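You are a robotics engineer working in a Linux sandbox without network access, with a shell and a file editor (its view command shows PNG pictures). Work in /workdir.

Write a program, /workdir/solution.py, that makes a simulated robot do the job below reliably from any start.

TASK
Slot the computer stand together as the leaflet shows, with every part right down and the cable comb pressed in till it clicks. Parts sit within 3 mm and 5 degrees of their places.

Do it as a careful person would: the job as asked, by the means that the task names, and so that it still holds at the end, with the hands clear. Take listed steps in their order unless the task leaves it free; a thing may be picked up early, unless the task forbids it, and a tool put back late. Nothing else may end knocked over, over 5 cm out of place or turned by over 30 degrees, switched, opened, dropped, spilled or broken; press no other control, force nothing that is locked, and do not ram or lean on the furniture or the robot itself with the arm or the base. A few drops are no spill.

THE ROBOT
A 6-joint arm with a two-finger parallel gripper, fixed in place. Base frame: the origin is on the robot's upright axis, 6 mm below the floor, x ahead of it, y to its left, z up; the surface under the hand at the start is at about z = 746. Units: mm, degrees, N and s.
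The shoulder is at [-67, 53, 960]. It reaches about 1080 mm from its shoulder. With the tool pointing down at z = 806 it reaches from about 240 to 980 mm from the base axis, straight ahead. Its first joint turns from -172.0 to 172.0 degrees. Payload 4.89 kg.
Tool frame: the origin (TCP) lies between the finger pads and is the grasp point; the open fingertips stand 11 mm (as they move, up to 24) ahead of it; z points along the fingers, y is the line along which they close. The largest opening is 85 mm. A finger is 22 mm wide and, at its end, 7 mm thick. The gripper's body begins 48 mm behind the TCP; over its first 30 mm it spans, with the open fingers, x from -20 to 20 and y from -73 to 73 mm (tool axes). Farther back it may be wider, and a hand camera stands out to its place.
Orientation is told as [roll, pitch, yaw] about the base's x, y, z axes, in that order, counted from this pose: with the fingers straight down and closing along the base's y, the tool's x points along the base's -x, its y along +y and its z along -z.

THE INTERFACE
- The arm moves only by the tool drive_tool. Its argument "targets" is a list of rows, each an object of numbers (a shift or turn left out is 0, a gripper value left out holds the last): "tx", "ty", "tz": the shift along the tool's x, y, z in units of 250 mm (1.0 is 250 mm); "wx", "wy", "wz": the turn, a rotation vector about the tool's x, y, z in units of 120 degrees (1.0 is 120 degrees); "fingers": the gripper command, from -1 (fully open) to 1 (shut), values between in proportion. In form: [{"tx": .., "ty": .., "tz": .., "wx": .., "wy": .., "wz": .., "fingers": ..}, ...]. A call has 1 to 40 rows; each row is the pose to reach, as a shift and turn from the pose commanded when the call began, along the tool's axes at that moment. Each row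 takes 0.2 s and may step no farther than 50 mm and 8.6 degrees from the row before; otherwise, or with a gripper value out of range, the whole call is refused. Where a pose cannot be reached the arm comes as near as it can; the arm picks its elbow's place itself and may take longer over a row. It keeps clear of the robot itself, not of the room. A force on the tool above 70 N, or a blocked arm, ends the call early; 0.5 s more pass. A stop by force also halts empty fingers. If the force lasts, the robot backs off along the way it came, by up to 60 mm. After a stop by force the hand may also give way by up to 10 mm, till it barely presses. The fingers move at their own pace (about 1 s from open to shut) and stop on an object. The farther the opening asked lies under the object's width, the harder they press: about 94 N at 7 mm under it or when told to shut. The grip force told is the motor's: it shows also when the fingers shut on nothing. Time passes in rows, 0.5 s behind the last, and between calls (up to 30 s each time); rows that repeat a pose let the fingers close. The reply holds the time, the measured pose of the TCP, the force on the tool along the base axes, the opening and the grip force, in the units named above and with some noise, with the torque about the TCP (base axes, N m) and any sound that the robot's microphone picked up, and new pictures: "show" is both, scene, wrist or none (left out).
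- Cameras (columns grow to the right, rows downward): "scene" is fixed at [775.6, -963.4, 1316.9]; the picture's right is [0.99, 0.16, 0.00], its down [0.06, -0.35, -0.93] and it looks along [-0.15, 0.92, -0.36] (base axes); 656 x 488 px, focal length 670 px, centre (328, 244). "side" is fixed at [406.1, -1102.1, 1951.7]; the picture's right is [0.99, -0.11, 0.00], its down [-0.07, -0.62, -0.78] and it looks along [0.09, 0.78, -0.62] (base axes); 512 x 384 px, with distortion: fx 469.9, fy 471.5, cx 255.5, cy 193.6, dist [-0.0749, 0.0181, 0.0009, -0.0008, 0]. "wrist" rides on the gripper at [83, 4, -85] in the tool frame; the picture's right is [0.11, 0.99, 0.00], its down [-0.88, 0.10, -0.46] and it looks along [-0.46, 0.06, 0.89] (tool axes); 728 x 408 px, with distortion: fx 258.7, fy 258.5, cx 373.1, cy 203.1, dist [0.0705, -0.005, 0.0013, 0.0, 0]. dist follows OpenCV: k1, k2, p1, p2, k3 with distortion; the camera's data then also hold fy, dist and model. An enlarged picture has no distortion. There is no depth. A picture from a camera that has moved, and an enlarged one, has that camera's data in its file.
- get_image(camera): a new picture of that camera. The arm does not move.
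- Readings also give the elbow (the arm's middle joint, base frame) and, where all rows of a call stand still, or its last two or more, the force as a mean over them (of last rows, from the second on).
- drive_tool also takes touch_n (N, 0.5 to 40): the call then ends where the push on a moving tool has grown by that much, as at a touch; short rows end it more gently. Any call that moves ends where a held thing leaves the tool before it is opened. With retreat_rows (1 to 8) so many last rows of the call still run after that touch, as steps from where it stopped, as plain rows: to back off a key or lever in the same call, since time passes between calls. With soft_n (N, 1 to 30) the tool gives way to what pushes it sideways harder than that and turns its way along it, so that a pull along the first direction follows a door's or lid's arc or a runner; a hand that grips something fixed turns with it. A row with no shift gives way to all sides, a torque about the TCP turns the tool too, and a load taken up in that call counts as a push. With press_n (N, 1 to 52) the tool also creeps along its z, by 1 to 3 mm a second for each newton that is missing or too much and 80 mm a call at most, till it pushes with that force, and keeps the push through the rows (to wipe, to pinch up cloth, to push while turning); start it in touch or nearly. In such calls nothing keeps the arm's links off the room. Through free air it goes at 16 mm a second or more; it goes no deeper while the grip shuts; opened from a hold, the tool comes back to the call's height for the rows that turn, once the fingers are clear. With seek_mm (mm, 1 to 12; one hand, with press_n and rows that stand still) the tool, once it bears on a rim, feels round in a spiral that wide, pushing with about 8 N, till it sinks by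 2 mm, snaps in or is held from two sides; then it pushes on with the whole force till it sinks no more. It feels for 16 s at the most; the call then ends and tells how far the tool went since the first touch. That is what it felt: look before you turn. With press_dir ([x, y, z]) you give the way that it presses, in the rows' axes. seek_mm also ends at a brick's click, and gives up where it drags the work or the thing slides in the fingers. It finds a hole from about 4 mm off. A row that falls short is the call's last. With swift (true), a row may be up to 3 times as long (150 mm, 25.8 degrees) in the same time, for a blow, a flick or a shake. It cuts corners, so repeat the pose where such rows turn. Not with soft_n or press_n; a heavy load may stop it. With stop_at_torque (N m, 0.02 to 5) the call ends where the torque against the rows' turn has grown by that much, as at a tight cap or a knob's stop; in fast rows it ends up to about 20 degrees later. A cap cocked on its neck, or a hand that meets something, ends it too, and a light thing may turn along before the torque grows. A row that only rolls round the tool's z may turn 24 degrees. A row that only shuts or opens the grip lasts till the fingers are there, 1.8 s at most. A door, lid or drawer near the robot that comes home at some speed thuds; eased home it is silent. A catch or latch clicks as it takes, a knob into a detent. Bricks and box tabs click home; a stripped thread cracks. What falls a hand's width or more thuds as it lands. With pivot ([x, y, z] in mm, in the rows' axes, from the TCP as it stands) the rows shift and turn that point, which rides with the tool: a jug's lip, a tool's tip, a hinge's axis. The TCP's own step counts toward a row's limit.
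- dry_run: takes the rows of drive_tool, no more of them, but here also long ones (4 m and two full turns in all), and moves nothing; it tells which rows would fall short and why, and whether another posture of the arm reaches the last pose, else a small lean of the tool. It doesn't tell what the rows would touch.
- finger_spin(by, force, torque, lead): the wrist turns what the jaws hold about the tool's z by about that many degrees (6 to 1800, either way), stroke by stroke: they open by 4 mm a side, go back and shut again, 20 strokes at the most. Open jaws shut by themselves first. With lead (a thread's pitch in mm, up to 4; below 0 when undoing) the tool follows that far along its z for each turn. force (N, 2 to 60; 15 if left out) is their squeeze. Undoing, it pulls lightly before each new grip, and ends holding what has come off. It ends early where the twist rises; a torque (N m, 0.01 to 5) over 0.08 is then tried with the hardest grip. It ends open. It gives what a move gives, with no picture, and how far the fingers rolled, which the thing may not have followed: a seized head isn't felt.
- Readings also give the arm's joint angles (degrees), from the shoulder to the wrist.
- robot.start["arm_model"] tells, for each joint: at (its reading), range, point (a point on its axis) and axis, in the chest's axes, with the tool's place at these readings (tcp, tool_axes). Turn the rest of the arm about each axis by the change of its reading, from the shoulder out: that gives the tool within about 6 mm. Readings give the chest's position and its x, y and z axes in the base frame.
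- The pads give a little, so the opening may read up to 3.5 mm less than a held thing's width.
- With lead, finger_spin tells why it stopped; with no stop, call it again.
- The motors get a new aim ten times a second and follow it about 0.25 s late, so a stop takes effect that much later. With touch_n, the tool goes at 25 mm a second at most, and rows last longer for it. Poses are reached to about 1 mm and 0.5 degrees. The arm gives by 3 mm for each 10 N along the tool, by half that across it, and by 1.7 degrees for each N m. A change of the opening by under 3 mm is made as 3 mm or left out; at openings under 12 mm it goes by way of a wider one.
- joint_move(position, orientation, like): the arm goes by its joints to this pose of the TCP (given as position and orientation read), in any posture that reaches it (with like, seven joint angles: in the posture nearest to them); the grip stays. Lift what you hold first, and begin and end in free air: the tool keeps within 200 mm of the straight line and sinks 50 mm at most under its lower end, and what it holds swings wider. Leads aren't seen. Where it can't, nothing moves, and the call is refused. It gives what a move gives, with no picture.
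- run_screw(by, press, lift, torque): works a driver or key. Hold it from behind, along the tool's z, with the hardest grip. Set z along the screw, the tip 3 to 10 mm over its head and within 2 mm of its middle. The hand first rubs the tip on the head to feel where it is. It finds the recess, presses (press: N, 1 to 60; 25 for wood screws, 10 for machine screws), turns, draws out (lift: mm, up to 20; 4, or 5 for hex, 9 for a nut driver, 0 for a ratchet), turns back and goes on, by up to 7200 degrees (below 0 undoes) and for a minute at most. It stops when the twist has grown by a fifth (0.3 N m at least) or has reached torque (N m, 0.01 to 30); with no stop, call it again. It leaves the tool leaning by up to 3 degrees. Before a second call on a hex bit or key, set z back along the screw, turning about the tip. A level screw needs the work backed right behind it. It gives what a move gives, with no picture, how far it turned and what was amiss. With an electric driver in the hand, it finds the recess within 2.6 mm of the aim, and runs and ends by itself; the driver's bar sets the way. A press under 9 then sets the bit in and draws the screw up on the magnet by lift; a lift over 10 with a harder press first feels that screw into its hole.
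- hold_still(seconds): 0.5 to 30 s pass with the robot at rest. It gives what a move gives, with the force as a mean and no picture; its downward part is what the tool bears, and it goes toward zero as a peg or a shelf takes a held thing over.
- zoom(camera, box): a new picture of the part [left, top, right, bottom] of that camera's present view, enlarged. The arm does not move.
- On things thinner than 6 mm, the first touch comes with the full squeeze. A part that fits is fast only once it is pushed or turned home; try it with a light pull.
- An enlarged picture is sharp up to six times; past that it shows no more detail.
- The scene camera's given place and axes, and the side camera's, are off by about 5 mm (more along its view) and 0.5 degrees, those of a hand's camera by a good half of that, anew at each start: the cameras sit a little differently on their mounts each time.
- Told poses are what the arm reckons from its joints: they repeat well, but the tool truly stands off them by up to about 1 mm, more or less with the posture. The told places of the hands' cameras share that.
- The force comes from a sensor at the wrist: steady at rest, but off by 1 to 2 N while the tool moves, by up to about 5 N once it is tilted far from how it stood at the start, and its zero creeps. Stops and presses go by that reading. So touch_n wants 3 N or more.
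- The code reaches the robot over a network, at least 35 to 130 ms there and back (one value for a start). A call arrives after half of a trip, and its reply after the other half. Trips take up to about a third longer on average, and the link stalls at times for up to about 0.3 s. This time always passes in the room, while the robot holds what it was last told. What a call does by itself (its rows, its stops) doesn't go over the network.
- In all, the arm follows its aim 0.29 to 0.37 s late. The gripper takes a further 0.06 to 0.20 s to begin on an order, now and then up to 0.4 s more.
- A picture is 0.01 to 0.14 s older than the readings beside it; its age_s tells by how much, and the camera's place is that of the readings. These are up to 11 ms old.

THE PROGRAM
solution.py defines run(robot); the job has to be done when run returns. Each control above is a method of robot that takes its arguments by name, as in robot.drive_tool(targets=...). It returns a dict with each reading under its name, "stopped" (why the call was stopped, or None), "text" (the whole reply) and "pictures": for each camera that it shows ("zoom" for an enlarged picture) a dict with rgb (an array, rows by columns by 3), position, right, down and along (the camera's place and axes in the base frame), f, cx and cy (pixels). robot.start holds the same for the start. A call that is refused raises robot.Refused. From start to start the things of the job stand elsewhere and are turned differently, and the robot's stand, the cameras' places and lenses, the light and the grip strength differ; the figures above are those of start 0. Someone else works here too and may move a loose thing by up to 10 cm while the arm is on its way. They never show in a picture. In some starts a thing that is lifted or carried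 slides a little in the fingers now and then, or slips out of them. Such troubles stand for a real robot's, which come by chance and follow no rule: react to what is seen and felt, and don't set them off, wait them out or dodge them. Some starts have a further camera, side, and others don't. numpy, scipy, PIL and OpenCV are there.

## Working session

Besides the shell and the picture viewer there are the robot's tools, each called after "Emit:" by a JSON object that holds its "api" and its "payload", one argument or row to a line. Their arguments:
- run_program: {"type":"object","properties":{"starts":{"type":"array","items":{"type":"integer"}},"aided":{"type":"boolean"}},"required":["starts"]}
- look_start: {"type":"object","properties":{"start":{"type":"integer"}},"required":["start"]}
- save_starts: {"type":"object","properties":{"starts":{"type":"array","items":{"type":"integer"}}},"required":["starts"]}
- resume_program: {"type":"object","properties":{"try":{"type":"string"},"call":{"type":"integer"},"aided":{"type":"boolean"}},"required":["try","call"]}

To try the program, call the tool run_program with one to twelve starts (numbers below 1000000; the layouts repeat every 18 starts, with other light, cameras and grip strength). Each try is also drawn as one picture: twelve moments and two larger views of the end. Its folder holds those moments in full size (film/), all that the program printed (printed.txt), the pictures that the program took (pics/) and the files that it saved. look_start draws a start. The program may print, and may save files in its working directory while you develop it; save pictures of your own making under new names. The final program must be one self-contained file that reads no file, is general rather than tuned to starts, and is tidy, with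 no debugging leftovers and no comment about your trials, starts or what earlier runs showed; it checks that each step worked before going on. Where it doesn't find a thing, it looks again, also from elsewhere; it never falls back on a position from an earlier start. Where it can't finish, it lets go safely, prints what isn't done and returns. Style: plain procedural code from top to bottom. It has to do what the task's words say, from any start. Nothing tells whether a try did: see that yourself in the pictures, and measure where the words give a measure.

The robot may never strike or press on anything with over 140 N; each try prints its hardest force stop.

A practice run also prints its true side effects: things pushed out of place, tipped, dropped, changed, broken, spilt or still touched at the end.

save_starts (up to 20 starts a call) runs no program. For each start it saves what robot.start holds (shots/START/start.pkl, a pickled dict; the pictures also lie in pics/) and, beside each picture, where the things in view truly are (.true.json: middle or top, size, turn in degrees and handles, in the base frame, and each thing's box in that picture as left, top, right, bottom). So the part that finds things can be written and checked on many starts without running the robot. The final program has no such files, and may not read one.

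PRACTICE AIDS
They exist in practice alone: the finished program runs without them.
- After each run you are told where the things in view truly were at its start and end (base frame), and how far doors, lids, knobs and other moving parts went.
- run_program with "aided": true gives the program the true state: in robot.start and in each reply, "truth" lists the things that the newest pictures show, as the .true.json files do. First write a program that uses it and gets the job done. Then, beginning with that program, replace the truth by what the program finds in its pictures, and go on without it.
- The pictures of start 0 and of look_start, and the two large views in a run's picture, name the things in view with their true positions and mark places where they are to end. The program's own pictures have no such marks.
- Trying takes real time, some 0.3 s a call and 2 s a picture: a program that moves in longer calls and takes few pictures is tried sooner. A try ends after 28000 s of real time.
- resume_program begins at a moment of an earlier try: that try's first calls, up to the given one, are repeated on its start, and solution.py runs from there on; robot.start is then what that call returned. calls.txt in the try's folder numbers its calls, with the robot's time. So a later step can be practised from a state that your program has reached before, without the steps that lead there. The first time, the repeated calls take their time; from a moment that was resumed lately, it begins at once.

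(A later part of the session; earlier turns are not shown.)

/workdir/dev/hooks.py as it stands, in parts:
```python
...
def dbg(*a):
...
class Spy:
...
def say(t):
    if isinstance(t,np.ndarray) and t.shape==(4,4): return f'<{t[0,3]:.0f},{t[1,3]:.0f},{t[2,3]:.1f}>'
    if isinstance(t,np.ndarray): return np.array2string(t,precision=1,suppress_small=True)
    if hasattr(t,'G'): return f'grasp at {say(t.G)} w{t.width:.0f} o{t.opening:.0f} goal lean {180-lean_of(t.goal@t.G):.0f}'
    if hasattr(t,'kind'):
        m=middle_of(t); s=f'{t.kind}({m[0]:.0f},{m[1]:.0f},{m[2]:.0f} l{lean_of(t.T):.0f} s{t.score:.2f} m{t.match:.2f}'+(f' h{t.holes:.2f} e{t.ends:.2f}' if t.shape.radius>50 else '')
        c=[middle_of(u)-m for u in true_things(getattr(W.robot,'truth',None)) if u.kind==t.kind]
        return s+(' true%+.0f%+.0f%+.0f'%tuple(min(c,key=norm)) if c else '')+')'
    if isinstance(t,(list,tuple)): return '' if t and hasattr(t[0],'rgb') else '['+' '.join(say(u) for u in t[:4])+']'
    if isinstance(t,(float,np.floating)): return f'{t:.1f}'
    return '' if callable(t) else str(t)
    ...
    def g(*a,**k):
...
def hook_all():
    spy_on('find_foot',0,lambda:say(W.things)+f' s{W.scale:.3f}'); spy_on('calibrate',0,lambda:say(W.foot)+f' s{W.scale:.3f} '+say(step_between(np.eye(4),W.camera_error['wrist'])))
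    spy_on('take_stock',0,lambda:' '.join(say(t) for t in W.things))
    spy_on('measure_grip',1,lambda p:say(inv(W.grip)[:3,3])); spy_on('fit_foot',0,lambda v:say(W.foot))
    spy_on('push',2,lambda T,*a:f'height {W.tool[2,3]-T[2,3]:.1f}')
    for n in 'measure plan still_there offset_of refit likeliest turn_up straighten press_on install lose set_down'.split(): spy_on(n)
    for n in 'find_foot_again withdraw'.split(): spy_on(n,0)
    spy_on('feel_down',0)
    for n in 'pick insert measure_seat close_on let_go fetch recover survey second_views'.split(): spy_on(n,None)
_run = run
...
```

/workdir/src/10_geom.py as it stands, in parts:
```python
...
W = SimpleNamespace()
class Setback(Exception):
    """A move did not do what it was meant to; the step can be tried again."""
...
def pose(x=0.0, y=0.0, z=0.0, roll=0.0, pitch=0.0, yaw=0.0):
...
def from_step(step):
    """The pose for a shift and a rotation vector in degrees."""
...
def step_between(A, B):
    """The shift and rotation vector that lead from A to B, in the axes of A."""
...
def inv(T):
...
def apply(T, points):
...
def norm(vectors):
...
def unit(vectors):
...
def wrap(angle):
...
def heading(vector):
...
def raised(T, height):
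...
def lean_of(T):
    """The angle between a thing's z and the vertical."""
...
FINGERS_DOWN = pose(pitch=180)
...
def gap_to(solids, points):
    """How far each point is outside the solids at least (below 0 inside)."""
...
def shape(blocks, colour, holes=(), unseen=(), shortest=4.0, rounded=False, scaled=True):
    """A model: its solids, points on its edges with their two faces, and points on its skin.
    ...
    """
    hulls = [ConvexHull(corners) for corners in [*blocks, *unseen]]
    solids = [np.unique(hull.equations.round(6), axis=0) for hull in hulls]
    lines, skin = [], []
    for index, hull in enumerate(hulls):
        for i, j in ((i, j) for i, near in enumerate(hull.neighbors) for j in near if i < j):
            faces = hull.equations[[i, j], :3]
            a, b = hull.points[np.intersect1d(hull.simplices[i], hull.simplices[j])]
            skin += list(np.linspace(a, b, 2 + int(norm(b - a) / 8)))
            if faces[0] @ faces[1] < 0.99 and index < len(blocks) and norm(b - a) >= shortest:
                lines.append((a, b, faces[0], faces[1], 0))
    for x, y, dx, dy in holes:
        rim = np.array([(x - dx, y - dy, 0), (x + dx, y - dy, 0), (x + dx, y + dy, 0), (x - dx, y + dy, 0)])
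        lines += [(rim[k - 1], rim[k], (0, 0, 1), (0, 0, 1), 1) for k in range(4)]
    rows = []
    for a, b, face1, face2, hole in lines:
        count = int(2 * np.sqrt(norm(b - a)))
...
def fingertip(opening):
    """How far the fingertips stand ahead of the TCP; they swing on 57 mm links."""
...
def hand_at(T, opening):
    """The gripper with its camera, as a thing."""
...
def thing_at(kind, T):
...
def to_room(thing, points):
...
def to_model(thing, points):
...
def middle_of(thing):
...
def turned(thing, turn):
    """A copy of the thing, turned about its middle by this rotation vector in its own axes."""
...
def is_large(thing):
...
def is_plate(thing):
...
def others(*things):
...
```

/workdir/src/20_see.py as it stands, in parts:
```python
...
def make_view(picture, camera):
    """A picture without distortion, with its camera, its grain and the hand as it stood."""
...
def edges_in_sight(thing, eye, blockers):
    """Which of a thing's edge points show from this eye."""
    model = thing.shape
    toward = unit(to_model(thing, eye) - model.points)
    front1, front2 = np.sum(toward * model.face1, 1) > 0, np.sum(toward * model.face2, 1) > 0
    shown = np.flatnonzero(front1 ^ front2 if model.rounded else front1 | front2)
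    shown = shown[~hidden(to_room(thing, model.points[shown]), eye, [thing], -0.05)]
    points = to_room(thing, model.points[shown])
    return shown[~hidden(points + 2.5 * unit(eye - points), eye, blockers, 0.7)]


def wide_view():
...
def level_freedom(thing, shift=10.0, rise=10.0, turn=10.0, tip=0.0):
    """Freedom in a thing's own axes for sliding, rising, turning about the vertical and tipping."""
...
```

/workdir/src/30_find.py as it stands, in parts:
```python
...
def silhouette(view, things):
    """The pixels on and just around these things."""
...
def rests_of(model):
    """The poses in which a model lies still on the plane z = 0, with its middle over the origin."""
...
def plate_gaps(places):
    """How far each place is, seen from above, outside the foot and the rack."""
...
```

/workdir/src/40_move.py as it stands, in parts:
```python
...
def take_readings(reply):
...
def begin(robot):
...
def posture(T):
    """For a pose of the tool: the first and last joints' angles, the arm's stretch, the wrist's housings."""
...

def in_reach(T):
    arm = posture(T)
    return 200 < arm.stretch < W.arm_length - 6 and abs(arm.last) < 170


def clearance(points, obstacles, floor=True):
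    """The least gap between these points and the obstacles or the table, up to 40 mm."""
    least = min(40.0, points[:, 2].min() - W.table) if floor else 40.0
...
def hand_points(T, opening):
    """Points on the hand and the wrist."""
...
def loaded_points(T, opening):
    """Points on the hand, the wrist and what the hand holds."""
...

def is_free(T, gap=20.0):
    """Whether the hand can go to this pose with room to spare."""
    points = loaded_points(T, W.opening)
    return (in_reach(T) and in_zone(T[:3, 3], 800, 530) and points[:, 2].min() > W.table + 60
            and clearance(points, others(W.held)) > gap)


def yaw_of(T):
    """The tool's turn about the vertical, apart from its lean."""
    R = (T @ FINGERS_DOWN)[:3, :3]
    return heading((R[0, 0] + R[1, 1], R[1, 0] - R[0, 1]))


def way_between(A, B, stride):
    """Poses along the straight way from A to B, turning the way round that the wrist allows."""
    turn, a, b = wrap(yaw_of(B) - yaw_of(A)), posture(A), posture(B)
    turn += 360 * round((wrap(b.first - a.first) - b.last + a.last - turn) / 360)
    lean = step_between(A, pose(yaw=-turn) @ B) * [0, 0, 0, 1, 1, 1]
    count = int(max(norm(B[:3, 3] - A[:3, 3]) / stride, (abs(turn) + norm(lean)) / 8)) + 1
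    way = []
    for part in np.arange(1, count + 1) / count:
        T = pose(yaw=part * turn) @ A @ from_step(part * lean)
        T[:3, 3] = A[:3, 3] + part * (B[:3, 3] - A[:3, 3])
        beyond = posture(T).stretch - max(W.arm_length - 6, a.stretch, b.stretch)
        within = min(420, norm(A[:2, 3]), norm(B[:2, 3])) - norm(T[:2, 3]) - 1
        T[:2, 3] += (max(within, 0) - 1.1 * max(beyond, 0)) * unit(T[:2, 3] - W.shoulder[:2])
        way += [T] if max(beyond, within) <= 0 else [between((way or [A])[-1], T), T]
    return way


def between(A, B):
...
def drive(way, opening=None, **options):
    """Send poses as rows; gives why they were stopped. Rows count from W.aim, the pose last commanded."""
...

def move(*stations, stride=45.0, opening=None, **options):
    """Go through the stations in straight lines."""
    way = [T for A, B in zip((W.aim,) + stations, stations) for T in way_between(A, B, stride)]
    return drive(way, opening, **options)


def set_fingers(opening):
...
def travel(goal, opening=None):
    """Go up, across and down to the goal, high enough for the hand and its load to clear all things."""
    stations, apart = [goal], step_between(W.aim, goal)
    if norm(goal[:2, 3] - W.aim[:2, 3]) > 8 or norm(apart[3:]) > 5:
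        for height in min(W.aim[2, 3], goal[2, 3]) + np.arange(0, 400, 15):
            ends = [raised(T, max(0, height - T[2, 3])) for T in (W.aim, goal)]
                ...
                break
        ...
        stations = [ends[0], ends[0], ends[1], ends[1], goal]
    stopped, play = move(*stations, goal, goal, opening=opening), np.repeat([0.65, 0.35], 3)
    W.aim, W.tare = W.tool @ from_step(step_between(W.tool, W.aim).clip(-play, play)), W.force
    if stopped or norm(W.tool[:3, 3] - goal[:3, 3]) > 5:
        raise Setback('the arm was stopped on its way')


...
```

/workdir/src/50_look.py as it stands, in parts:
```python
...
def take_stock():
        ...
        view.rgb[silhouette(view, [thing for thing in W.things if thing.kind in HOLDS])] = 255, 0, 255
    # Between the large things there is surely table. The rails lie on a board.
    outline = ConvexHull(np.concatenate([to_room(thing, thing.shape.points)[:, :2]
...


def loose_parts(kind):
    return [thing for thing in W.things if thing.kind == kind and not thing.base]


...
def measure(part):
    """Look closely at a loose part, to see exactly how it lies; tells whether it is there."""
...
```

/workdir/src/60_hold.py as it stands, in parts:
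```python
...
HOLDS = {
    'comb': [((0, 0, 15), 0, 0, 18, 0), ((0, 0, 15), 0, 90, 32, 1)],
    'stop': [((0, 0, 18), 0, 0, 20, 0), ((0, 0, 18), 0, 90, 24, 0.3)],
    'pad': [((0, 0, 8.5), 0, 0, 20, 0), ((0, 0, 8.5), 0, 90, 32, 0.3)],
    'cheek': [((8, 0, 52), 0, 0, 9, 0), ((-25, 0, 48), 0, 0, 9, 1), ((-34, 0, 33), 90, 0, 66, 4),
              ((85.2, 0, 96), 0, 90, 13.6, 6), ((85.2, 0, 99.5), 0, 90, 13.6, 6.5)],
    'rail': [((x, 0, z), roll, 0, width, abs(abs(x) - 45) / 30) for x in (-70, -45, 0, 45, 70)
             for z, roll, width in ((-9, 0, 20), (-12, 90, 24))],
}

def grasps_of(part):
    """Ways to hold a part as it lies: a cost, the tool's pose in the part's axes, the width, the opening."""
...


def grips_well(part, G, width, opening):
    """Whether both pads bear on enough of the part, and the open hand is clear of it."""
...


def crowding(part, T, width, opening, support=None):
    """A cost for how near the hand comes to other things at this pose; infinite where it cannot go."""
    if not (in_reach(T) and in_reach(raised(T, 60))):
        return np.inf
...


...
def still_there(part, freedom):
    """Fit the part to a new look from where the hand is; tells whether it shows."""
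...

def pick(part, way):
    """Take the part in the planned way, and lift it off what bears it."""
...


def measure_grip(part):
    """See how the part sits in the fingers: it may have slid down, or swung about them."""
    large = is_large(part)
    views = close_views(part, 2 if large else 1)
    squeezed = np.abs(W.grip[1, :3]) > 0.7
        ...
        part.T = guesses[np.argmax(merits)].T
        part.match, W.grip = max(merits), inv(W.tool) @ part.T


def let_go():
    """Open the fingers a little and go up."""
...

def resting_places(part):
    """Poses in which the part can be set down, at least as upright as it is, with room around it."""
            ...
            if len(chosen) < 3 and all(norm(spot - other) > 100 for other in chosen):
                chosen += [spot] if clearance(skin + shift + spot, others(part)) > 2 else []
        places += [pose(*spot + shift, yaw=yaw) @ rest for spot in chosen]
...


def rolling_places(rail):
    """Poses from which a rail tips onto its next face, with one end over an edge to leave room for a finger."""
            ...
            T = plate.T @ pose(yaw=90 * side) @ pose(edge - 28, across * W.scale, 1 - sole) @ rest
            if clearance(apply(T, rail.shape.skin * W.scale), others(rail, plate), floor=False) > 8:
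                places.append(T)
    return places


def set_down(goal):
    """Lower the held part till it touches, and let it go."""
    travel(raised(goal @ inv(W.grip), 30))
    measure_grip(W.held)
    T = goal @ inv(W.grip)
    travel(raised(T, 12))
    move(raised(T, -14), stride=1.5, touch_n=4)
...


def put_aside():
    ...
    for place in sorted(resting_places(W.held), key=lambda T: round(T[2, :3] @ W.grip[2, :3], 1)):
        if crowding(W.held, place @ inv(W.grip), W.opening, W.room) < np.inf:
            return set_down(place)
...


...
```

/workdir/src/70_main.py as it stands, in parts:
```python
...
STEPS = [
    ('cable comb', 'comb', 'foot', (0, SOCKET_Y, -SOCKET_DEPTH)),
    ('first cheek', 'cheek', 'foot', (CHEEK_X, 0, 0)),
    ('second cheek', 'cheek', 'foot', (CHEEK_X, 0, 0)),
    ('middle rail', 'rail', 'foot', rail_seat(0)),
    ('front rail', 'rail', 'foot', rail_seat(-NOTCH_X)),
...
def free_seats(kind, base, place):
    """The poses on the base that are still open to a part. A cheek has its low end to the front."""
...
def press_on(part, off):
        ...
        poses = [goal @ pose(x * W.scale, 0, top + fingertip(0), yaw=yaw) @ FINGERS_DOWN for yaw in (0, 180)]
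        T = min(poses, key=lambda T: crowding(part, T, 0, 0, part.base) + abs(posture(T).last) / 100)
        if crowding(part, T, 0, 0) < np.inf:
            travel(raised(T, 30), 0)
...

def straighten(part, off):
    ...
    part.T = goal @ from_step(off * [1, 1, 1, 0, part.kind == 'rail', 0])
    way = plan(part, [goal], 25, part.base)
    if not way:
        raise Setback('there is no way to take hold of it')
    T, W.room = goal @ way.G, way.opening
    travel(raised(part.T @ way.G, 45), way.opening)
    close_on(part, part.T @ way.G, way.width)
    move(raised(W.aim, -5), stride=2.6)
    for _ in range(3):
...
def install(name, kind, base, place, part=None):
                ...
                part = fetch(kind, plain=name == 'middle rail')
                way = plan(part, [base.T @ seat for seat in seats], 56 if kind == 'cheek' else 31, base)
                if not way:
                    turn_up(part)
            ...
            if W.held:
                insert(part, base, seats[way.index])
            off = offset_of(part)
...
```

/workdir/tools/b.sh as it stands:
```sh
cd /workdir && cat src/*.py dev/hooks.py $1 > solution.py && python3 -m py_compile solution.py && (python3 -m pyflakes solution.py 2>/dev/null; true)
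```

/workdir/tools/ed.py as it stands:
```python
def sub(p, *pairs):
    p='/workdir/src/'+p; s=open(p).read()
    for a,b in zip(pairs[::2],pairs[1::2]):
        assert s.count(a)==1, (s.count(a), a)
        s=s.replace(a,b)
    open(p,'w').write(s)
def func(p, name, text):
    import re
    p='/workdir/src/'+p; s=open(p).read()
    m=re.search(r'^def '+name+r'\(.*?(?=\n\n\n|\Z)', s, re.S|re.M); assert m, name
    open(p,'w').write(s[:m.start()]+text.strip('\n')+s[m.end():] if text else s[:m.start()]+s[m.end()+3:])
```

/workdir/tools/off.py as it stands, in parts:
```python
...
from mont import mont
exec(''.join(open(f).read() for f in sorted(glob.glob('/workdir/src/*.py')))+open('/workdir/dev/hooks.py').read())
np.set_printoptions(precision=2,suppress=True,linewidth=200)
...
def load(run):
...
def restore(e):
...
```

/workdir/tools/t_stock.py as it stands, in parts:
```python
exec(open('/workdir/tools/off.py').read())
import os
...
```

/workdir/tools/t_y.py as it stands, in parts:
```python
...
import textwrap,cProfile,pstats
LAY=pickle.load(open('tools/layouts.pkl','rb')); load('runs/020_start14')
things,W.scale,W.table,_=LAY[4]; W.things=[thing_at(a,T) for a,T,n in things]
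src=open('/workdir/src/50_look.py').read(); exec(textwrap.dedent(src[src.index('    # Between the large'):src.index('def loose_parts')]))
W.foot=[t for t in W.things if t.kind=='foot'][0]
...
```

```bash
cd /workdir && python3 - <<'E'
exec(open('tools/ed.py').read())
sub('10_geom.py',
"skin += list(np.linspace(a, b, 2 + int(norm(b - a) / 8)))","skin += list(np.linspace(a, b, 2 + int(norm(b - a) / (3.5 if norm(b - a) < 23 else 8))))")
sub('20_see.py',
"""    front1, front2 = np.sum(toward * model.face1, 1) > 0, np.sum(toward * model.face2, 1) > 0
""","""    front1, front2 = (np.sum(toward * face, axis=1) > 0.5 * model.hole for face in (model.face1, model.face2))
""")
func('40_move.py','in_zone','''
def in_zone(places, near=380):
    """Whether places lie over the work area, which stretches to the left and right of the foot."""
    if W.zone is None:
        return np.ones(np.shape(places)[:-1], bool)
    ahead, aside, _ = apply(inv(W.zone), places).T
    return np.maximum(ahead / 380, -ahead / near) ** 4 + (aside / 560) ** 4 < 1
''')
func('40_move.py','in_reach','''
def in_reach(T):
    """Whether the arm can take this pose with its wrist over the work area."""
    arm = posture(T)
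    return (200 < arm.stretch < W.arm_length - 6 and abs(arm.last) < 170
            and in_zone(apply(T, (0, 0, -W.hand_length)), near=1000))
''')
func('40_move.py','is_free','''
def is_free(T, gap=20.0):
    """Whether the hand can go to this pose with room to spare."""
    points = loaded_points(T, W.opening)
    return in_reach(T) and points[:, 2].min() > W.table + 60 and clearance(points, others(W.held)) > gap


def way_out(points, obstacles, directions=(), gap=1.2):
    """The shortest shift, along one of these directions, after which the points can rise freely; or None."""
    points = points[points[:, 2] < W.table + 150]
    column = np.arange(12, 125, 14)[:, None, None] * [0, 0, 1]
    directions = list(directions) or [np.zeros(3)]
    for distance in range(0, 160, 8):
        for way in directions:
            if all(clearance(points + distance * way + up, obstacles, floor=False) > gap for up in column):
                return distance * way
        directions = [way for way in directions
                      if way.any() and clearance(points + (distance + 8) * way, obstacles, floor=False) > gap]
''')
func('40_move.py','way_between','''
def way_between(A, B, stride):
    """Poses along the straight way from A to B, within reach, turning the way round that the wrist allows."""
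    turn, a, b = wrap(yaw_of(B) - yaw_of(A)), posture(A), posture(B)
    turn += 360 * round((wrap(b.first - a.first) - b.last + a.last - turn) / 360)
    start, end = (step_between(np.eye(4), T @ FINGERS_DOWN @ pose(yaw=-yaw_of(T))) for T in (A, B))
    count = int(max(norm((end - start)[:3]) / stride, abs(turn) / 7.5 + norm((end - start)[3:]) / 5)) + 1
    way = []
    for part in np.arange(1, count + 1) / count:
        T = from_step(start + part * (end - start)) @ pose(yaw=yaw_of(A) + part * turn) @ FINGERS_DOWN
        beyond = posture(T).stretch - max(W.arm_length - 6, a.stretch, b.stretch)
        within = min(420, norm(A[:2, 3]), norm(B[:2, 3])) - norm(T[:2, 3]) - 1
        T[:2, 3] += (max(within, 0) - 1.1 * max(beyond, 0)) * unit(T[:2, 3] - W.shoulder[:2])
        way += [T] if max(beyond, within) <= 0 else [between((way or [A])[-1], T), T]
    return way
''')
sub('40_move.py',"def move(*stations, stride=45.0,","def move(*stations, stride=30.0,",
"""    stopped, play = move(*stations, goal, goal, opening=opening), np.repeat([0.65, 0.35], 3)
    W.aim, W.tare = W.tool @ from_step(step_between(W.tool, W.aim).clip(-play, play)), W.force
    if stopped or norm(W.tool[:3, 3] - goal[:3, 3]) > 5:
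        raise Setback('the arm was stopped on its way')
""","""    play = np.repeat([0.65, 0.35], 3)
    for way in (stations, [goal]):
        stopped = move(*way, goal, goal, opening=opening)
        W.aim, W.tare = W.tool @ from_step(step_between(W.tool, W.aim).clip(-play, play)), W.force
        if stopped or norm(W.tool[:3, 3] - goal[:3, 3]) < 1.5:
            break
    if stopped or norm(W.tool[:3, 3] - goal[:3, 3]) > 5:
        raise Setback('the arm was stopped on its way')
""")
sub('60_hold.py',
"""    'cheek': [((8, 0, 52), 0, 0, 9, 0), ((-25, 0, 48), 0, 0, 9, 1), ((-34, 0, 33), 90, 0, 66, 4),
              ((85.2, 0, 96), 0, 90, 13.6, 6), ((85.2, 0, 99.5), 0, 90, 13.6, 6.5)],
    'rail': [((x, 0, z), roll, 0, width, abs(abs(x) - 45) / 30) for x in (-70, -45, 0, 45, 70)
""","""    'cheek': [((8, 0, 52), 0, 0, 9, 0), ((-25, 0, 48), 0, 0, 9, 1), ((0, 0, 15), 0, 0, 9, 3),
              ((-34, 0, 33), 90, 0, 66, 4), ((-88, 0, 23), 90, 0, 46, 8),
              ((85.2, 0, 85.5), 0, 90, 13.6, 6), ((85.2, 0, 88), 0, 90, 13.6, 6.5)],
    'rail': [((x, 0, z), roll, 0, width, ((abs(x) - 45) / 30) ** 2) for x in (-117, -70, -45, 0, 45, 70, 117)
""")
func('60_hold.py','grasps_of','''
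def grasps_of(part, twists=(0,)):
    """Ways to hold a part as it lies, the best first. G is the tool's pose in the part's axes.

    With a twist, the fingers close that many degrees askew of its faces.
    """
    grasps, sole = [], to_room(part, part.shape.skin)[:, 2].min()
    for (point, roll, yaw, width, cost), twist, tilt, flip in product(
            HOLDS[part.kind], twists, range(0, 360, 5), (0, 180)):
        G = from_step(np.r_[np.multiply(point, W.scale), twist * part.T[2, :3]]) @ pose(roll=roll, yaw=yaw)
        G = G @ pose(pitch=tilt) @ pose(yaw=flip) @ FINGERS_DOWN
        T, width = part.T @ G, width * W.scale
        if lean_of(T) < 113:
            continue
        blind = {'rail': point[0] * G[0, 0] <= 0, 'cheek': G[0, 0] > 0.5}.get(part.kind, False)
        cost += (180 - lean_of(T)) / 20 + 1.5 * blind + abs(twist) / 10
        cost -= 0.1 * point[0] * part.T[2, 0] * (part.kind == 'rail')
        deepest = (T[2, 3] - sole - 1.8 - 11 * abs(T[2, 0])) / -T[2, 2]
        for depth, room in product({min(depth * W.scale, deepest) for depth in (6, 3, 0, -3, -6)}, (16, 8)):
            if depth > -10:
                grasps.append(SimpleNamespace(
                    cost=cost + (6 - depth) / 6 + (16 - room) / 10, G=G @ pose(z=depth - fingertip(width)),
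                    width=width, opening=min(width + room + abs(twist) / 3, 85), twist=twist))
    return sorted(grasps, key=lambda grasp: grasp.cost)
''')
func('60_hold.py','grips_well','''
def grips_well(part, grasp):
    """Whether both pads bear on enough of the part, and the open hand is clear of it."""
    heights = fingertip(grasp.width) - np.arange(0.5, 30)
    face = np.array(list(product(np.arange(-10.5, 11), [grasp.width / 2 - 1.5], heights)))
    solids, hand = part.shape.solids, hand_at(grasp.G, grasp.opening).shape.skin
    areas = [np.sum(gap_to(solids, apply(grasp.G, face * [1, side, 1]) / W.scale) < 0) for side in (1, -1)]
    return min(areas) >= 28 and gap_to(solids, apply(grasp.G, hand) / W.scale).min() > 0.8
''')
func('60_hold.py','crowding','''
def crowding(part, T, openings, support=None, slanting=False):
    """A cost for how near the hand comes to other things at this pose; infinite where it cannot go.

    It comes from straight above or, slanting, the last stretch along its fingers.
    """
    if not (in_reach(T) and in_reach(raised(T, 60))):
        return np.inf
    points = np.concatenate([hand_points(T, opening) for opening in openings])
    if clearance(points, others(part)) < 1.0:
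        return np.inf
    shift = way_out(points, others(part), [-T[:3, 2]] * slanting)
    if shift is None or not in_reach(pose(*shift) @ T):
        return np.inf
    beside = [thing for thing in others(part, support) if not is_plate(thing)]
    return max(0, 7 - clearance(points, beside, floor=False)) / 2.5 + norm(shift) / 20


def way_to_draw_out(part, T):
    """The shift that takes a part, held at this pose, from under what is over it; or None."""
    lengthwise = part.T[:3, 0]
    points = np.r_[to_room(part, part.shape.skin), hand_points(T, 20)]
    return way_out(points + (0, 0, 3), others(part), [-T[:3, 2], lengthwise, -lengthwise], gap=-1.5)


def taking_cost(part, grasp):
    T = part.T @ grasp.G
    cost = crowding(part, T, (grasp.width, grasp.opening), slanting=True)
    return cost if cost < np.inf and grips_well(part, grasp) and way_to_draw_out(part, T) is not None else np.inf
''')
func('60_hold.py','plan','''
def plan(part, goals, steepest, support=None, twists=(0,)):
    """The best grasp that takes the part from where it lies to one of the goals, with that goal's index."""
    if not goals:
        return None
    best, least, upward = None, np.inf, np.array([goal[2, :3] for goal in goals])
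    # A part that cannot be set upright yet is best laid with its top slanting toward the robot.
    merits = np.array([lean_of(goal) / 4 + 4 * abs(goal[:2, 2] @ unit(goal[:2, 3]) + 0.75) for goal in goals])
    options = []
    for grasp in grasps_of(part, twists):
        leans = np.degrees(np.arccos(np.clip(-upward @ grasp.G[:3, 2], -1, 1)))
        options.append((grasp.cost + merits + np.where(leans < steepest, leans / 15, np.inf), grasp))
    patience = 1500
    for costs, grasp in sorted(options, key=lambda option: option[0].min()):
        if costs.min() >= least or patience < 0:
            break
        costs += taking_cost(part, grasp) + abs(posture(part.T @ grasp.G).last) / 700
        for index in np.argsort(costs, kind='stable')[:60]:
            if costs[index] < least:
                T, patience = goals[index] @ grasp.G, patience - 1
                cost = costs[index] + crowding(part, T, (grasp.width, grasp.opening), support)
                if cost + abs(posture(T).last) / 700 < least:
                    least, best, grasp.index = cost + abs(posture(T).last) / 700, grasp, index
                    patience = min(patience, 100)
    return best
''')
func('60_hold.py','close_on','''
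def close_on(part, grasp):
    """Lower the open fingers round the part, and shut them."""
    T = part.T @ grasp.G
    shift = way_out(hand_points(T, grasp.opening), others(part), [-T[:3, 2]], gap=0)
    before = T if shift is None else pose(*shift) @ T
    travel(raised(before, 30))
    move(before, T, stride=4, touch_n=5)
    if norm((W.tool - T)[:3, 3]) > 4:
        move(raised(before, 10), stride=4)
        raise Setback('the fingers met something on the way down')
    move(W.aim)
    set_fingers(0)
    if not grasp.width - 4 < W.opening < grasp.width + 2.5 and not (grasp.twist and W.opening > 9):
        set_fingers(grasp.opening)
        move(before, stride=4)
        raise Setback('the fingers did not close on it')
''')
func('60_hold.py','pick','''
def pick(part, grasp):
    """Take the part in the planned way, and lift it off what bears it."""
    T, W.room = part.T @ grasp.G, grasp.opening
    shift = way_out(hand_points(T, grasp.opening), others(part), [-T[:3, 2]])
    out = way_to_draw_out(part, T)
    travel(raised(pose(*shift) @ T, 45), grasp.opening)
    if not shift.any() and not still_there(part, level_freedom(part, 3, 0, 1)):
        raise Setback('it has moved')
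    close_on(part, grasp)
    # The fingers centre and square the part; along their faces it stays as it lay.
    left = step_between(W.tool, part.T @ grasp.G) * [1, 0, 1, 0, 1, 0]
    grip = from_step(left) @ inv(grasp.G)
    part.T = W.tool @ grip
    if part.kind == 'rail' and not still_there(part, level_freedom(part, 3, 1, 1)):
        raise Setback('it has moved')
    W.held, W.grip = part, grip
    move(raised(W.aim, 3), raised(pose(*out) @ W.aim, 3), raised(pose(*out) @ W.aim, 16), stride=4)
''')
sub('60_hold.py',
"chosen += [spot] if clearance(skin + shift + spot, others(part)) > 2 else []","chosen += [spot] if is_open(skin + shift + spot, others(part), 2) else []",
"""            if clearance(apply(T, rail.shape.skin * W.scale), others(rail, plate), floor=False) > 8:
""","""            if is_open(apply(T, rail.shape.skin * W.scale), others(rail, plate), 8):
""",
"def resting_places(part):",'''def is_open(points, obstacles, gap):
    """Whether these points keep this gap from the obstacles, also as they come down from above."""
    return clearance(points, obstacles, floor=False) > gap and way_out(points, obstacles, gap=gap) is not None


def resting_places(part):''',
"""    measure_grip(W.held)
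    T = goal @ inv(W.grip)
""","""    measure_grip(W.held, goal)
    T = goal @ inv(W.grip)
""",
"crowding(W.held, place @ inv(W.grip), W.opening, W.room)","crowding(W.held, place @ inv(W.grip), (W.opening, W.room))",
'''def measure_grip(part):
    """See how the part sits in the fingers: it may have slid down, or swung about them."""
    large = is_large(part)
''','''def measure_grip(part, goal):
    """See how the part sits in the fingers: it may have slid down, or swung too far to reach its goal."""
    large, old = is_large(part), W.grip
''',
"""        part.match, W.grip = max(merits), inv(W.tool) @ part.T
""","""        part.match, W.grip = max(merits), inv(W.tool) @ part.T
    if norm(step_between(old, W.grip)[3:]) > 5 and crowding(part, goal @ inv(W.grip), [W.room]) == np.inf:
        raise Setback('it has swung in the fingers')
""")
func('60_hold.py','turn_up','''
def ways_to_push(part):
    """Shifts by which the part can slide over the table, those that give the fingers most room first."""
    skin, grasps, options = to_room(part, part.shape.skin), grasps_of(part), []
    hands = [hand_points(part.T @ grasp.G, grasp.opening) for grasp in grasps[::len(grasps) // 50 + 1]]
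    beside = [thing for thing in others(part) if not is_plate(thing) or thing.T[2, 3] > skin[:, 2].min() + 5]
    lengthwise = heading(part.T[:3, int(abs(part.T[2, 0]) > 0.7)])
    for yaw in range(0, 360, 90 if is_large(part) else 30):
        for distance in (12, 24, 36, 48, 60):
            shift = pose(yaw=lengthwise + yaw)[:3, 0] * distance
            now, then = (norm((W.spots - middle_of(part) - by)[:, :2]).min() for by in (0, shift))
            if clearance(skin + shift + (0, 0, 3), beside, floor=False) < -1.5 or then > max(now, 30):
                break
            room = sorted(min(10, clearance(hand[hand[:, 2] < W.table + 150] + shift, beside, floor=False))
                          for hand in hands)
            options.append((np.mean(room[-5:]) + np.mean(room) / 3 + W.random.uniform(0, 1), shift))
    return [shift for _, shift in sorted(options, key=lambda option: -option[0])]


def nudge(part):
    """With shut fingers, push a part that cannot be gripped to where it has more room."""
    skin, middle = to_room(part, part.shape.skin), middle_of(part)
    for shift in ways_to_push(part):
        way = unit(shift)
        behind = (middle - skin) @ way
        sole = skin[behind > behind.max() - 15, 2].min() if is_large(part) else skin[:, 2].min()
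        for lean in np.linspace(0, 65, 120):
            T = from_step(np.r_[middle, lean * unit(W.random.normal(size=2)), 0])
            T = T @ pose(yaw=heading(way) + 90 * W.random.integers(4) + lean * W.random.normal() / 3) @ FINGERS_DOWN
            tip = apply(T, list(product((-11, 11), (-7, 7), fingertip(0) - np.array([0, 12]))))
            T = pose(*-way[:2] * (behind.max() + 3 + np.max((tip - middle) @ way)), sole + 4 - tip[:, 2].min()) @ T
            end, points = pose(*shift + 3 * way) @ T, hand_points(T, 0)
            if (crowding(None, T, [0], slanting=True) < np.inf and in_reach(end)
                    and all(clearance(points + k * way, others(part)) > 1 for k in np.arange(3, norm(shift) + 4, 6))):
                before = pose(*way_out(points, W.things, [-T[:3, 2]])) @ T
                travel(raised(before, 30), 0)
                if not move(before, T, stride=4, touch_n=5):
                    move(end, stride=4, touch_n=5)
                    part.T = pose(*way * max(0, (W.tool - T)[:3, 3] @ way - 3)) @ part.T
                    move(T, stride=8)
                move(before, raised(before, 30), stride=8)
                return
    raise Setback('there is no way to take hold of it')


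def turn_up(part):
    """Lay a part down so that it is easier to put in."""
    places = resting_places(part) + (rolling_places(part) if part.kind == 'rail' else [])
    grasp = plan(part, places, 64)
    if not grasp and not is_large(part):
        grasp = plan(part, places, 64, twists=(12, -12, 24, -24, 36, -36))
    if not grasp:
        return nudge(part)
    pick(part, grasp)
    set_down(places[grasp.index])
''')
sub('70_main.py',
"    measure_grip(part)\n","    measure_grip(part, base.T @ seat)\n",
"crowding(part, T, 0, 0, part.base)","crowding(part, T, [0], part.base)",
"crowding(part, T, 0, 0) <","crowding(part, T, [0]) <",
"""    way = plan(part, [goal], 25, part.base)
    if not way:""","""    grasp = plan(part, [goal], 25, part.base)
    if not grasp:""",
"""    T, W.room = goal @ way.G, way.opening
    travel(raised(part.T @ way.G, 45), way.opening)
    close_on(part, part.T @ way.G, way.width)
""","""    T, W.room = goal @ grasp.G, grasp.opening
    travel(raised(part.T @ grasp.G, 45), grasp.opening)
    close_on(part, grasp)
""",
"""                way = plan(part, [base.T @ seat for seat in seats], 56 if kind == 'cheek' else 31, base)
                if not way:""","""                grasp = plan(part, [base.T @ seat for seat in seats], 56 if kind == 'cheek' else 31, base)
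                if not grasp:""",
"pick(part, way)","pick(part, grasp)","seats[way.index]","seats[grasp.index]")
p='/workdir/dev/hooks.py'; s=open(p).read()
s=s.replace("goal lean {180-lean_of(t.goal@t.G):.0f}'","tw{t.twist} #{t.index}'").replace("turn_up straighten","turn_up nudge straighten")
open(p,'w').write(s)
E
grep -n "way_to_draw_out" src/*.py
```

```text
src/60_hold.py:69:def way_to_draw_out(part, T):
src/60_hold.py:79:    return cost if cost < np.inf and grips_well(part, grasp) and way_to_draw_out(part, T) is not None else np.inf
src/60_hold.py:136:    out = way_to_draw_out(part, T)
```

```bash
cd /workdir && python3 - <<'E'
exec(open('tools/ed.py').read())
func('60_hold.py','taking_cost','''
def taking_cost(part, grasp):
    T = part.T @ grasp.G
    cost = crowding(part, T, (grasp.width, grasp.opening), slanting=True)
    if cost == np.inf or not grips_well(part, grasp) or not part.base and way_to_draw_out(part, T) is None:
        return np.inf
    return cost
''')
E
cat > tools/t_drop.py <<'E'
# usage: t_drop.py KINDS N MODE [layouts] ; MODE path|in|next
exec(open('/workdir/tools/off.py').read())
import textwrap
LAY=pickle.load(open('tools/layouts.pkl','rb')); load('runs/020_start14'); N=int(sys.argv[2]); MODE=sys.argv[3]; TT=[]; tot={}
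ACT=[]
def travel(T,o=None): W.tool=W.aim=T
def move(*S,**k): W.tool=W.aim=S[-1]
def pick(part,g): W.cur=part; ACT.append('t' if g.twist else 'g')
def set_down(goal):
    part=W.cur; part.T=raised(goal,-3)
    if part.kind=='rail':
        a=np.degrees(np.arctan2(part.T[2,1],part.T[2,2])); z=to_room(part,part.shape.skin)[:,2].min()+2*(abs(a%90-45)<40)
        part.T=part.T@pose(roll=90*round(a/90)-a); part.T=raised(part.T,z-to_room(part,part.shape.skin)[:,2].min())
for k,(things,W.scale,W.table,_) in sorted(LAY.items()):
    if len(sys.argv)>4 and str(k) not in sys.argv[4].split(','): continue
    rng=np.random.default_rng(k); W.things=[thing_at(a,T) for a,T,n in things]; W.spots=[]
    src=open('/workdir/src/50_look.py').read(); exec(textwrap.dedent(src[src.index('    # Between the large'):src.index('def loose_parts')]))
    W.foot=[t for t in W.things if t.kind=='foot'][0]; placed={'foot':W.foot}; out=f'{k}:'; W.zone=pose(*W.foot.T[:3,3],yaw=heading(W.foot.T[:3,3]))
    for name,kind,base,place in STEPS:
        c=[t for t in W.things if t.kind==kind and t.seat is None]
        if not c: continue
        part=c[0]; base=placed[base]; home=middle_of(part); seats=free_seats(kind,base,place)
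        if kind in sys.argv[1]:
            for _ in range(N):
                for _ in range(500):
                    R=[T for T in rests_of(part.shape) if apply(T,part.shape.middle)[2]<25]; r=R[rng.integers(len(R))].copy(); r[:3,3]*=W.scale
                    p=home+rng.uniform()*((base.T@seats[0])[:3,3]-home)+rng.normal(size=3)*40; yaw=rng.uniform(0,360); z=0
                    if MODE=='in': p=to_room(W.foot,[*rng.uniform(-90,90,2),0])
                    if MODE=='next' and len(c)>1: p=to_room(c[1],[rng.normal()*8,rng.choice([-1,1])*rng.uniform(20,28),0]); yaw=heading(c[1].T[:3,0])+rng.normal(); z=8
                    part.T=pose(*p[:2],W.table+(17*W.scale if plate_gaps([p])[0]<0 else z),yaw=yaw)@r
                    if clearance(to_room(part,part.shape.skin),others(part))>-0.5: break
                res='X'; ACT.clear(); p0=to_model(W.foot,middle_of(part))
                for it in range(7):
                    t0=time.time(); n=len(ACT)
                    if plan(part,[base.T@s for s in seats],56 if kind=='cheek' else 31,base): res='.'; break
                    try: turn_up(part)
                    except Setback: res='N'; break
                    finally: TT.append(time.time()-t0)
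                    if len(ACT)==n: ACT.append('p')
                out+=' '+''.join(ACT)+res+(f'({p0[0]:.0f},{p0[1]:.0f})' if res!='.' else ''); tot[res]=tot.get(res,0)+1
        part.seat=seats[0]; part.base=base; part.T=base.T@seats[0]; placed[name]=part
    print(out,end='  ',flush=True)
print(tot,'time',np.mean(TT).round(),np.max(TT).round())
E
export OMP_NUM_THREADS=1; (timeout 550 python3 tools/t_drop.py cheek 1 path > /tmp/a.txt 2>&1 &  timeout 550 python3 tools/t_drop.py rail 1 next 0,1,2,3,5,6,7,9,11 > /tmp/b.txt 2>&1; wait); cat /tmp/a.txt; echo; cat /tmp/b.txt
```

```text
0: . .  1: . .  2: . .  3: . .  4: g. .  5: . g.  6: g. .  7: . g.  8: g. .  9: . g.  10: ppppgppX(-368,0) g.  11: . g.  12: g. g.  13: . gg.  14: . g.  15: g. .  17: . .  {'.': 33, 'X': 1} time 3.0 8.0

0: pgg. pggggggX(334,79) g.  1: p. gg. g.  2: pggg. p. gggggggX(-38,55)  3: pggggg. pggggggX(360,-33) g.  5: pgg. pgg. .  6: N(-52,-338) pggggggX(-91,-158) .  7: pg. pgg. ppgggggX(-23,3)  9: N(359,-91) pgg. gg.  11: pg. pg. gggggggX(-15,-159)  {'.': 19, 'X': 6, 'N': 2} time 6.0 100.0
```

```bash
cd /workdir
ls dev; head -c 900 dev/exp.py; echo; grep -n "" runs/023_start20/calls.txt | sed -n '301,305p' | cut -c1-120
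```

```text
aided.py
base.py
drop.py
exp.py
hooks.py
survey.py
def run(robot):
    now=robot.start; robot.start=pickle.load(open('/workdir/runs/011_start12/log.pkl','rb'))['start']; begin(robot); take_readings(now); W.aim=W.tool; H=W.tool.copy(); G=raised(H,-27.7)
    def tru():
        wide_view(); dbg([(t['name'][-5:],t['centre'],t['tilt']) for t in robot.truth if t['name'] in('stand foot','side cheek','plain rail')])
    def rep(tag,r):
        dbg(tag,step_between(G,W.tool).round(1),(G[:3,:3].T@W.force).round(1),G[:3,:3].T@r['wrist_torque'],(r['stopped'] or '')[17:50])
    if MODE=='A':
        A=G@pose(0.8,-0.8)
        move(raised(A,27),raised(A,27))
        for h in (20,17,14,12,10,8,6,4,2,0,-1.5,2,5,9,14,20,28):
            rep(h,drive([raised(A,h)]*3))
        tru()
        move(H,H); r=move(raised(G,-3),stride=1.3,touch_n=4); rep('touch',r); set_fingers(24); drive([W.aim]*3); tru()
        T=W.aim; drive([T@pose(0,y) for y in (0,-1,-2,-3,-
301:301 507.0 s drive_tool
302:302 507.1 s zoom
303:303 507.2 s zoom
304:304 511.4 s drive_tool
305:305 511.5 s zoom
```

```bash
cd /workdir && cat > dev/res.py <<'E'


# ======== development: go on from a logged moment
def load_state(robot, run, call):
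    now=robot.start; f=open(f'/workdir/runs/{run}/log.pkl','rb'); robot.start=pickle.load(f); begin(robot); S=[]; first=None
    def put(e):
        s=e['state']; W.scale,W.table,W.camera_error,W.grip=s['scale'],s['table'],dict(s['err']),s['grip']; W.things=[thing_at(k,T) for k,T,f in s['things']]
        W.foot=W.things[0]; W.aim,W.spots,W.sounds,W.zone=s['aim'],np.array(s['spots']),s['sounds'],s['zone']; W.held=None if s['held'] is None else W.things[s['held']]
        for t,(k,T,f) in zip(W.things,s['things']): vars(t).update(f); t.base=None if f['base'] is None else W.things[f['base']]
    while True:
        e=pickle.load(f)
        if e['tag'].startswith('take_stock'):
            W.tool,W.opening=e['tool'],e['opening']; S.append(make_view(dict(e['pic'],rgb=cv2.imdecode(e['pic']['rgb'],1)),'wrist'))
        elif S and not first:
            first=1; put(e); W.survey=S
            for view in S: view.rgb[silhouette(view, [thing for thing in W.things if thing.kind in HOLDS])] = 255, 0, 255
        if e['n']>=call: break
    put(e); take_readings(now); W.tare=W.force
def tru(*names):
    wide_view(); dbg([(t['name'][:7],t['centre'],t['yaw'],t['tilt']) for t in W.robot.truth if any(n in t['name'] for n in names)])
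E
python3 - <<'E'
exec(open('/workdir/tools/ed.py').read())
func('60_hold.py','rolling_places','''
def roll_over(rail):
    """Tip a rail onto its next face, with the shut fingertips on its upper edge; tells whether there was room."""
    middle, options = middle_of(rail), []
    for side, x, yaw in product((0, 180), (0, 30, -30), (0, 180)):
        frame = pose(*middle, yaw=heading(rail.T[:3, 0]) + side)
        skin = apply(inv(frame), to_room(rail, rail.shape.skin))
        hinge, height = frame @ pose(x, skin[:, 1].max(), skin[:, 2].min()), np.ptp(skin[:, 2])
        stages = [hinge @ pose(roll=-angle) for angle in range(0, 91, 10)]
        rolled = thing_at('rail', stages[-1] @ inv(hinge) @ rail.T)
        hand = pose(*-hinge[:3, 3]) @ hinge @ pose(0, 7, fingertip(0), yaw=yaw) @ FINGERS_DOWN
        way = [pose(*apply(stage, (0, -5, height))) @ hand for stage in stages[:8]]
        room = clearance(to_room(rolled, rail.shape.skin) + (0, 0, 3), others(rail), floor=False)
        cost = sum(crowding(rail, T, [0]) for T in way[::7]) + abs(posture(way[0]).last) / 200 + abs(x) / 30
        if room > 1 and cost < np.inf and lean_of(rolled.T) < lean_of(rail.T) - 80 and is_on_table(rolled):
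            options.append((cost - min(room, 20) / 10, way))
    if not options or abs(height - 22 * W.scale) > 4:
        return False
    way = min(options, key=lambda option: option[0])[1]
    travel(raised(way[0], 25), 0)
    move(raised(way[0], -4), stride=1.5, touch_n=4)
    sink = np.clip(W.tool[2, 3] - way[0][2, 3], -2, 2) - 1.5
    drive([raised(T, sink) for T in way for _ in range(2)])
    move(pose(*(way[-1] - way[0])[:2, 3], 30) @ way[-1], stride=6)
    rail.T = next(rolled for cost, each, rolled in options if each is way).T
    return True


def is_on_table(part, margin=40):
    """Whether a part lies where there is known to be table."""
    return norm((W.spots - middle_of(part))[:, :2]).min() < margin
''')
sub('60_hold.py',"options.append((cost - min(room, 20) / 10, way))","options.append((cost - min(room, 20) / 10, way, rolled.T))",
"    way = min(options, key=lambda option: option[0])[1]\n","    _, way, after = min(options, key=lambda option: option[0])\n",
"rail.T = next(rolled for cost, each, rolled in options if each is way).T","rail.T = after",
"""    places = resting_places(part) + (rolling_places(part) if part.kind == 'rail' else [])
""","""    if part.kind == 'rail' and roll_over(part):
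        return
    places = resting_places(part)
""")
E
cat > dev/exp.py <<'E'
def _run(robot):
    load_state(robot, RUN, CALL)
    rail=min(loose_parts('rail'),key=lambda t:t.T[2,2]); tru('rail')
    dbg(roll_over(rail)); tru('rail')
    for k in range(3):
        dbg(measure(rail)); rail.T=turned(rail,(90*np.sign(wrap(heading(rail.T[:3,1])-30))*(1 if k!=1 else 1),0,0)).T if lean_of(rail.T)<30 else rail.T
        dbg(roll_over(rail)); tru('rail')
E
cat > tools/r.sh <<'E'
# r.sh RUN CALL expfile : build a resume experiment
cd /workdir && (cat dev/res.py; echo "RUN,CALL='$1',$2"; cat ${3:-dev/exp.py}) > /tmp/x.py && sh tools/b.sh /tmp/x.py
E
sed -i "s/turn_up nudge straighten/turn_up nudge roll_over straighten/" dev/hooks.py; sh tools/r.sh 023_start20 303
```

```text
(no output)
```

Emit:
{"api": "resume_program", "payload": {
  "try": "023_start20",
  "call": 303,
  "aided": true
}}

```text
start 20: the program ran to its end; ended at 530 s after 23 calls; force stops 0; side effects: none; picture: runs/024_start20/film.png
truly, at the start (base frame, mm): stand foot middle [592.0, 427.0, 753.0], turned 138.0 degrees; side cheek middle [277.0, 668.0, 805.0], turned -43.0 degrees; side cheek middle [311.0, 636.0, 805.0], turned -43.0 degrees; slotted rail middle [790.0, 156.0, 764.0], turned -134.0 degrees; plain rail middle [686.0, 247.0, 764.0], turned 46.0 degrees; slotted rail middle [725.0, 206.0, 764.0], turned -143.0 degrees; front stop middle [418.0, 330.0, 764.0], turned 106.0 degrees; front stop middle [387.0, 566.0, 770.0], turned 137.0 degrees; rest pad middle [141.0, 647.0, 756.0], turned -146.0 degrees; rest pad middle [346.0, 604.0, 761.0], turned 137.0 degrees; cable comb middle [403.0, 419.0, 755.0], turned 98.0 degrees; cheek rack middle [335.0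, 613.0, 753.0], turned -43.0 degrees
truly, at the end (base frame, mm): stand foot middle [591.0, 426.0, 753.0], turned 138.0 degrees; side cheek middle [525.0, 486.0, 806.0], turned 138.0 degrees; side cheek middle [658.0, 366.0, 806.0], turned 138.0 degrees; slotted rail middle [790.0, 156.0, 764.0], turned -133.0 degrees; plain rail middle [561.0, 283.0, 760.0], turned -25.0 degrees; slotted rail middle [725.0, 206.0, 764.0], turned -143.0 degrees; front stop middle [418.0, 330.0, 764.0], turned 106.0 degrees; front stop middle [387.0, 566.0, 770.0], turned 137.0 degrees; rest pad middle [141.0, 647.0, 756.0], turned -146.0 degrees; rest pad middle [346.0, 604.0, 761.0], turned 137.0 degrees; cable comb middle [613.0, 450.0, 764.0], turned -42.0 degrees; rail board middle [732.0, 213.0, 749.0], turned -41.0 degrees; computer stand leaflet middle [735.0, 636.0, 878.0], turned -40.0 degrees
```

```bash
cd /workdir && head -5 runs/024_start20/dbg.txt | cut -c1-200; cat > /tmp/t.py <<'E'
exec(open('/workdir/tools/off.py').read())
L=load('runs/023_start20'); restore(next(e for e in L if e['n']>=305)); W.spots=np.array(W.spots)
rail=min(loose_parts('rail'),key=lambda t:t.T[2,2])
for side in (0,180):
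    frame = pose(*middle_of(rail), yaw=heading(rail.T[:3, 0]) + side)
    skin = apply(inv(frame), to_room(rail, rail.shape.skin))
    hinge, height = frame @ pose(0, skin[:, 1].max(), skin[:, 2].min()), np.ptp(skin[:, 2])
    rolled = thing_at('rail', hinge@pose(roll=-90) @ inv(hinge) @ rail.T)
    print(height,lean_of(rolled.T),clearance(to_room(rolled, rail.shape.skin) + (0, 0, 3), others(rail), floor=False),is_on_table(rolled))
E
python3 /tmp/t.py
```

```text
1 [('slotted', [790.0, 156.0, 764.0], -133.0, 0), ('plain r', [561.0, 283.0, 760.0], -25.0, 89), ('slotted', [725.0, 206.0, 764.0], -143.0, 0), ('rail bo', [732.0, 213.0, 749.0], -41.0, 0)]
1 roll_over rail(561,282,762 l90 s0.00 m0.00 h0.00 e0.00 true-0+1-2) -> False
1 False
2 [('slotted', [790.0, 156.0, 764.0], -133.0, 0), ('plain r', [561.0, 283.0, 760.0], -25.0, 89), ('slotted', [725.0, 206.0, 764.0], -143.0, 0), ('rail bo', [732.0, 213.0, 749.0], -41.0, 0)]
8 measure rail(561,283,760 l90 s0.00 m0.78 h0.00 e0.74 true-0+0-0) -> True
21.53758109624698 0.19996703320065443 -8.173355626264337 True
21.537581096246868 179.80003296680482 15.012923072751363 True
```

```bash
cd /workdir && cat > dev/exp.py <<'E'
def _run(robot):
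    load_state(robot, RUN, CALL)
    rail=min(loose_parts('rail'),key=lambda t:t.T[2,2]); away=unit(middle_of(rail)-W.foot.T[:3,3])
    for k in range(4):
        measure(rail); d=away*(1 if k in (0,1) else -1)
        y=rail.T[:3,1:3].T@d; real=rail.T
        global lean_of
        L0=lean_of; m0=middle_of(rail)
        lean_of=lambda T: -1000*np.sign(np.round((apply(T,rail.shape.middle*W.scale)-m0)@d/8))
        roll_over(rail); lean_of=L0; tru('plain')
E
sh tools/r.sh 023_start20 303
```

```text
(no output)
```

Emit:
{"api": "resume_program", "payload": {
  "try": "023_start20",
  "call": 303,
  "aided": true
}}

```text
start 20: the program ran to its end; ended at 596 s after 44 calls; force stops 0; side effects: none; picture: runs/025_start20/film.png
truly, at the start (base frame, mm): stand foot middle [592.0, 427.0, 753.0], turned 138.0 degrees; side cheek middle [277.0, 668.0, 805.0], turned -43.0 degrees; side cheek middle [311.0, 636.0, 805.0], turned -43.0 degrees; slotted rail middle [790.0, 156.0, 764.0], turned -134.0 degrees; plain rail middle [686.0, 247.0, 764.0], turned 46.0 degrees; slotted rail middle [725.0, 206.0, 764.0], turned -143.0 degrees; front stop middle [418.0, 330.0, 764.0], turned 106.0 degrees; front stop middle [387.0, 566.0, 770.0], turned 137.0 degrees; rest pad middle [141.0, 647.0, 756.0], turned -146.0 degrees; rest pad middle [346.0, 604.0, 761.0], turned 137.0 degrees; cable comb middle [403.0, 419.0, 755.0], turned 98.0 degrees; cheek rack middle [335.0, 613.0, 753.0], turned -43.0 degrees
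truly, at the end (base frame, mm): stand foot middle [592.0, 427.0, 753.0], turned 138.0 degrees; side cheek middle [526.0, 486.0, 806.0], turned 138.0 degrees; side cheek middle [659.0, 367.0, 806.0], turned 138.0 degrees; slotted rail middle [790.0, 156.0, 764.0], turned -134.0 degrees; plain rail middle [574.0, 302.0, 759.0], turned -42.0 degrees; slotted rail middle [725.0, 206.0, 764.0], turned -143.0 degrees; front stop middle [418.0, 330.0, 764.0], turned 106.0 degrees; front stop middle [387.0, 566.0, 770.0], turned 137.0 degrees; rest pad middle [141.0, 647.0, 756.0], turned -146.0 degrees; rest pad middle [346.0, 604.0, 761.0], turned 137.0 degrees; cable comb middle [614.0, 451.0, 764.0], turned -42.0 degrees; rail board middle [732.0, 214.0, 749.0], turned -41.0 degrees; computer stand leaflet middle [735.0, 636.0, 878.0], turned -40.0 degrees; cheek rack middle [335.0, 614.0, 753.0], turned -43.0 degrees
```

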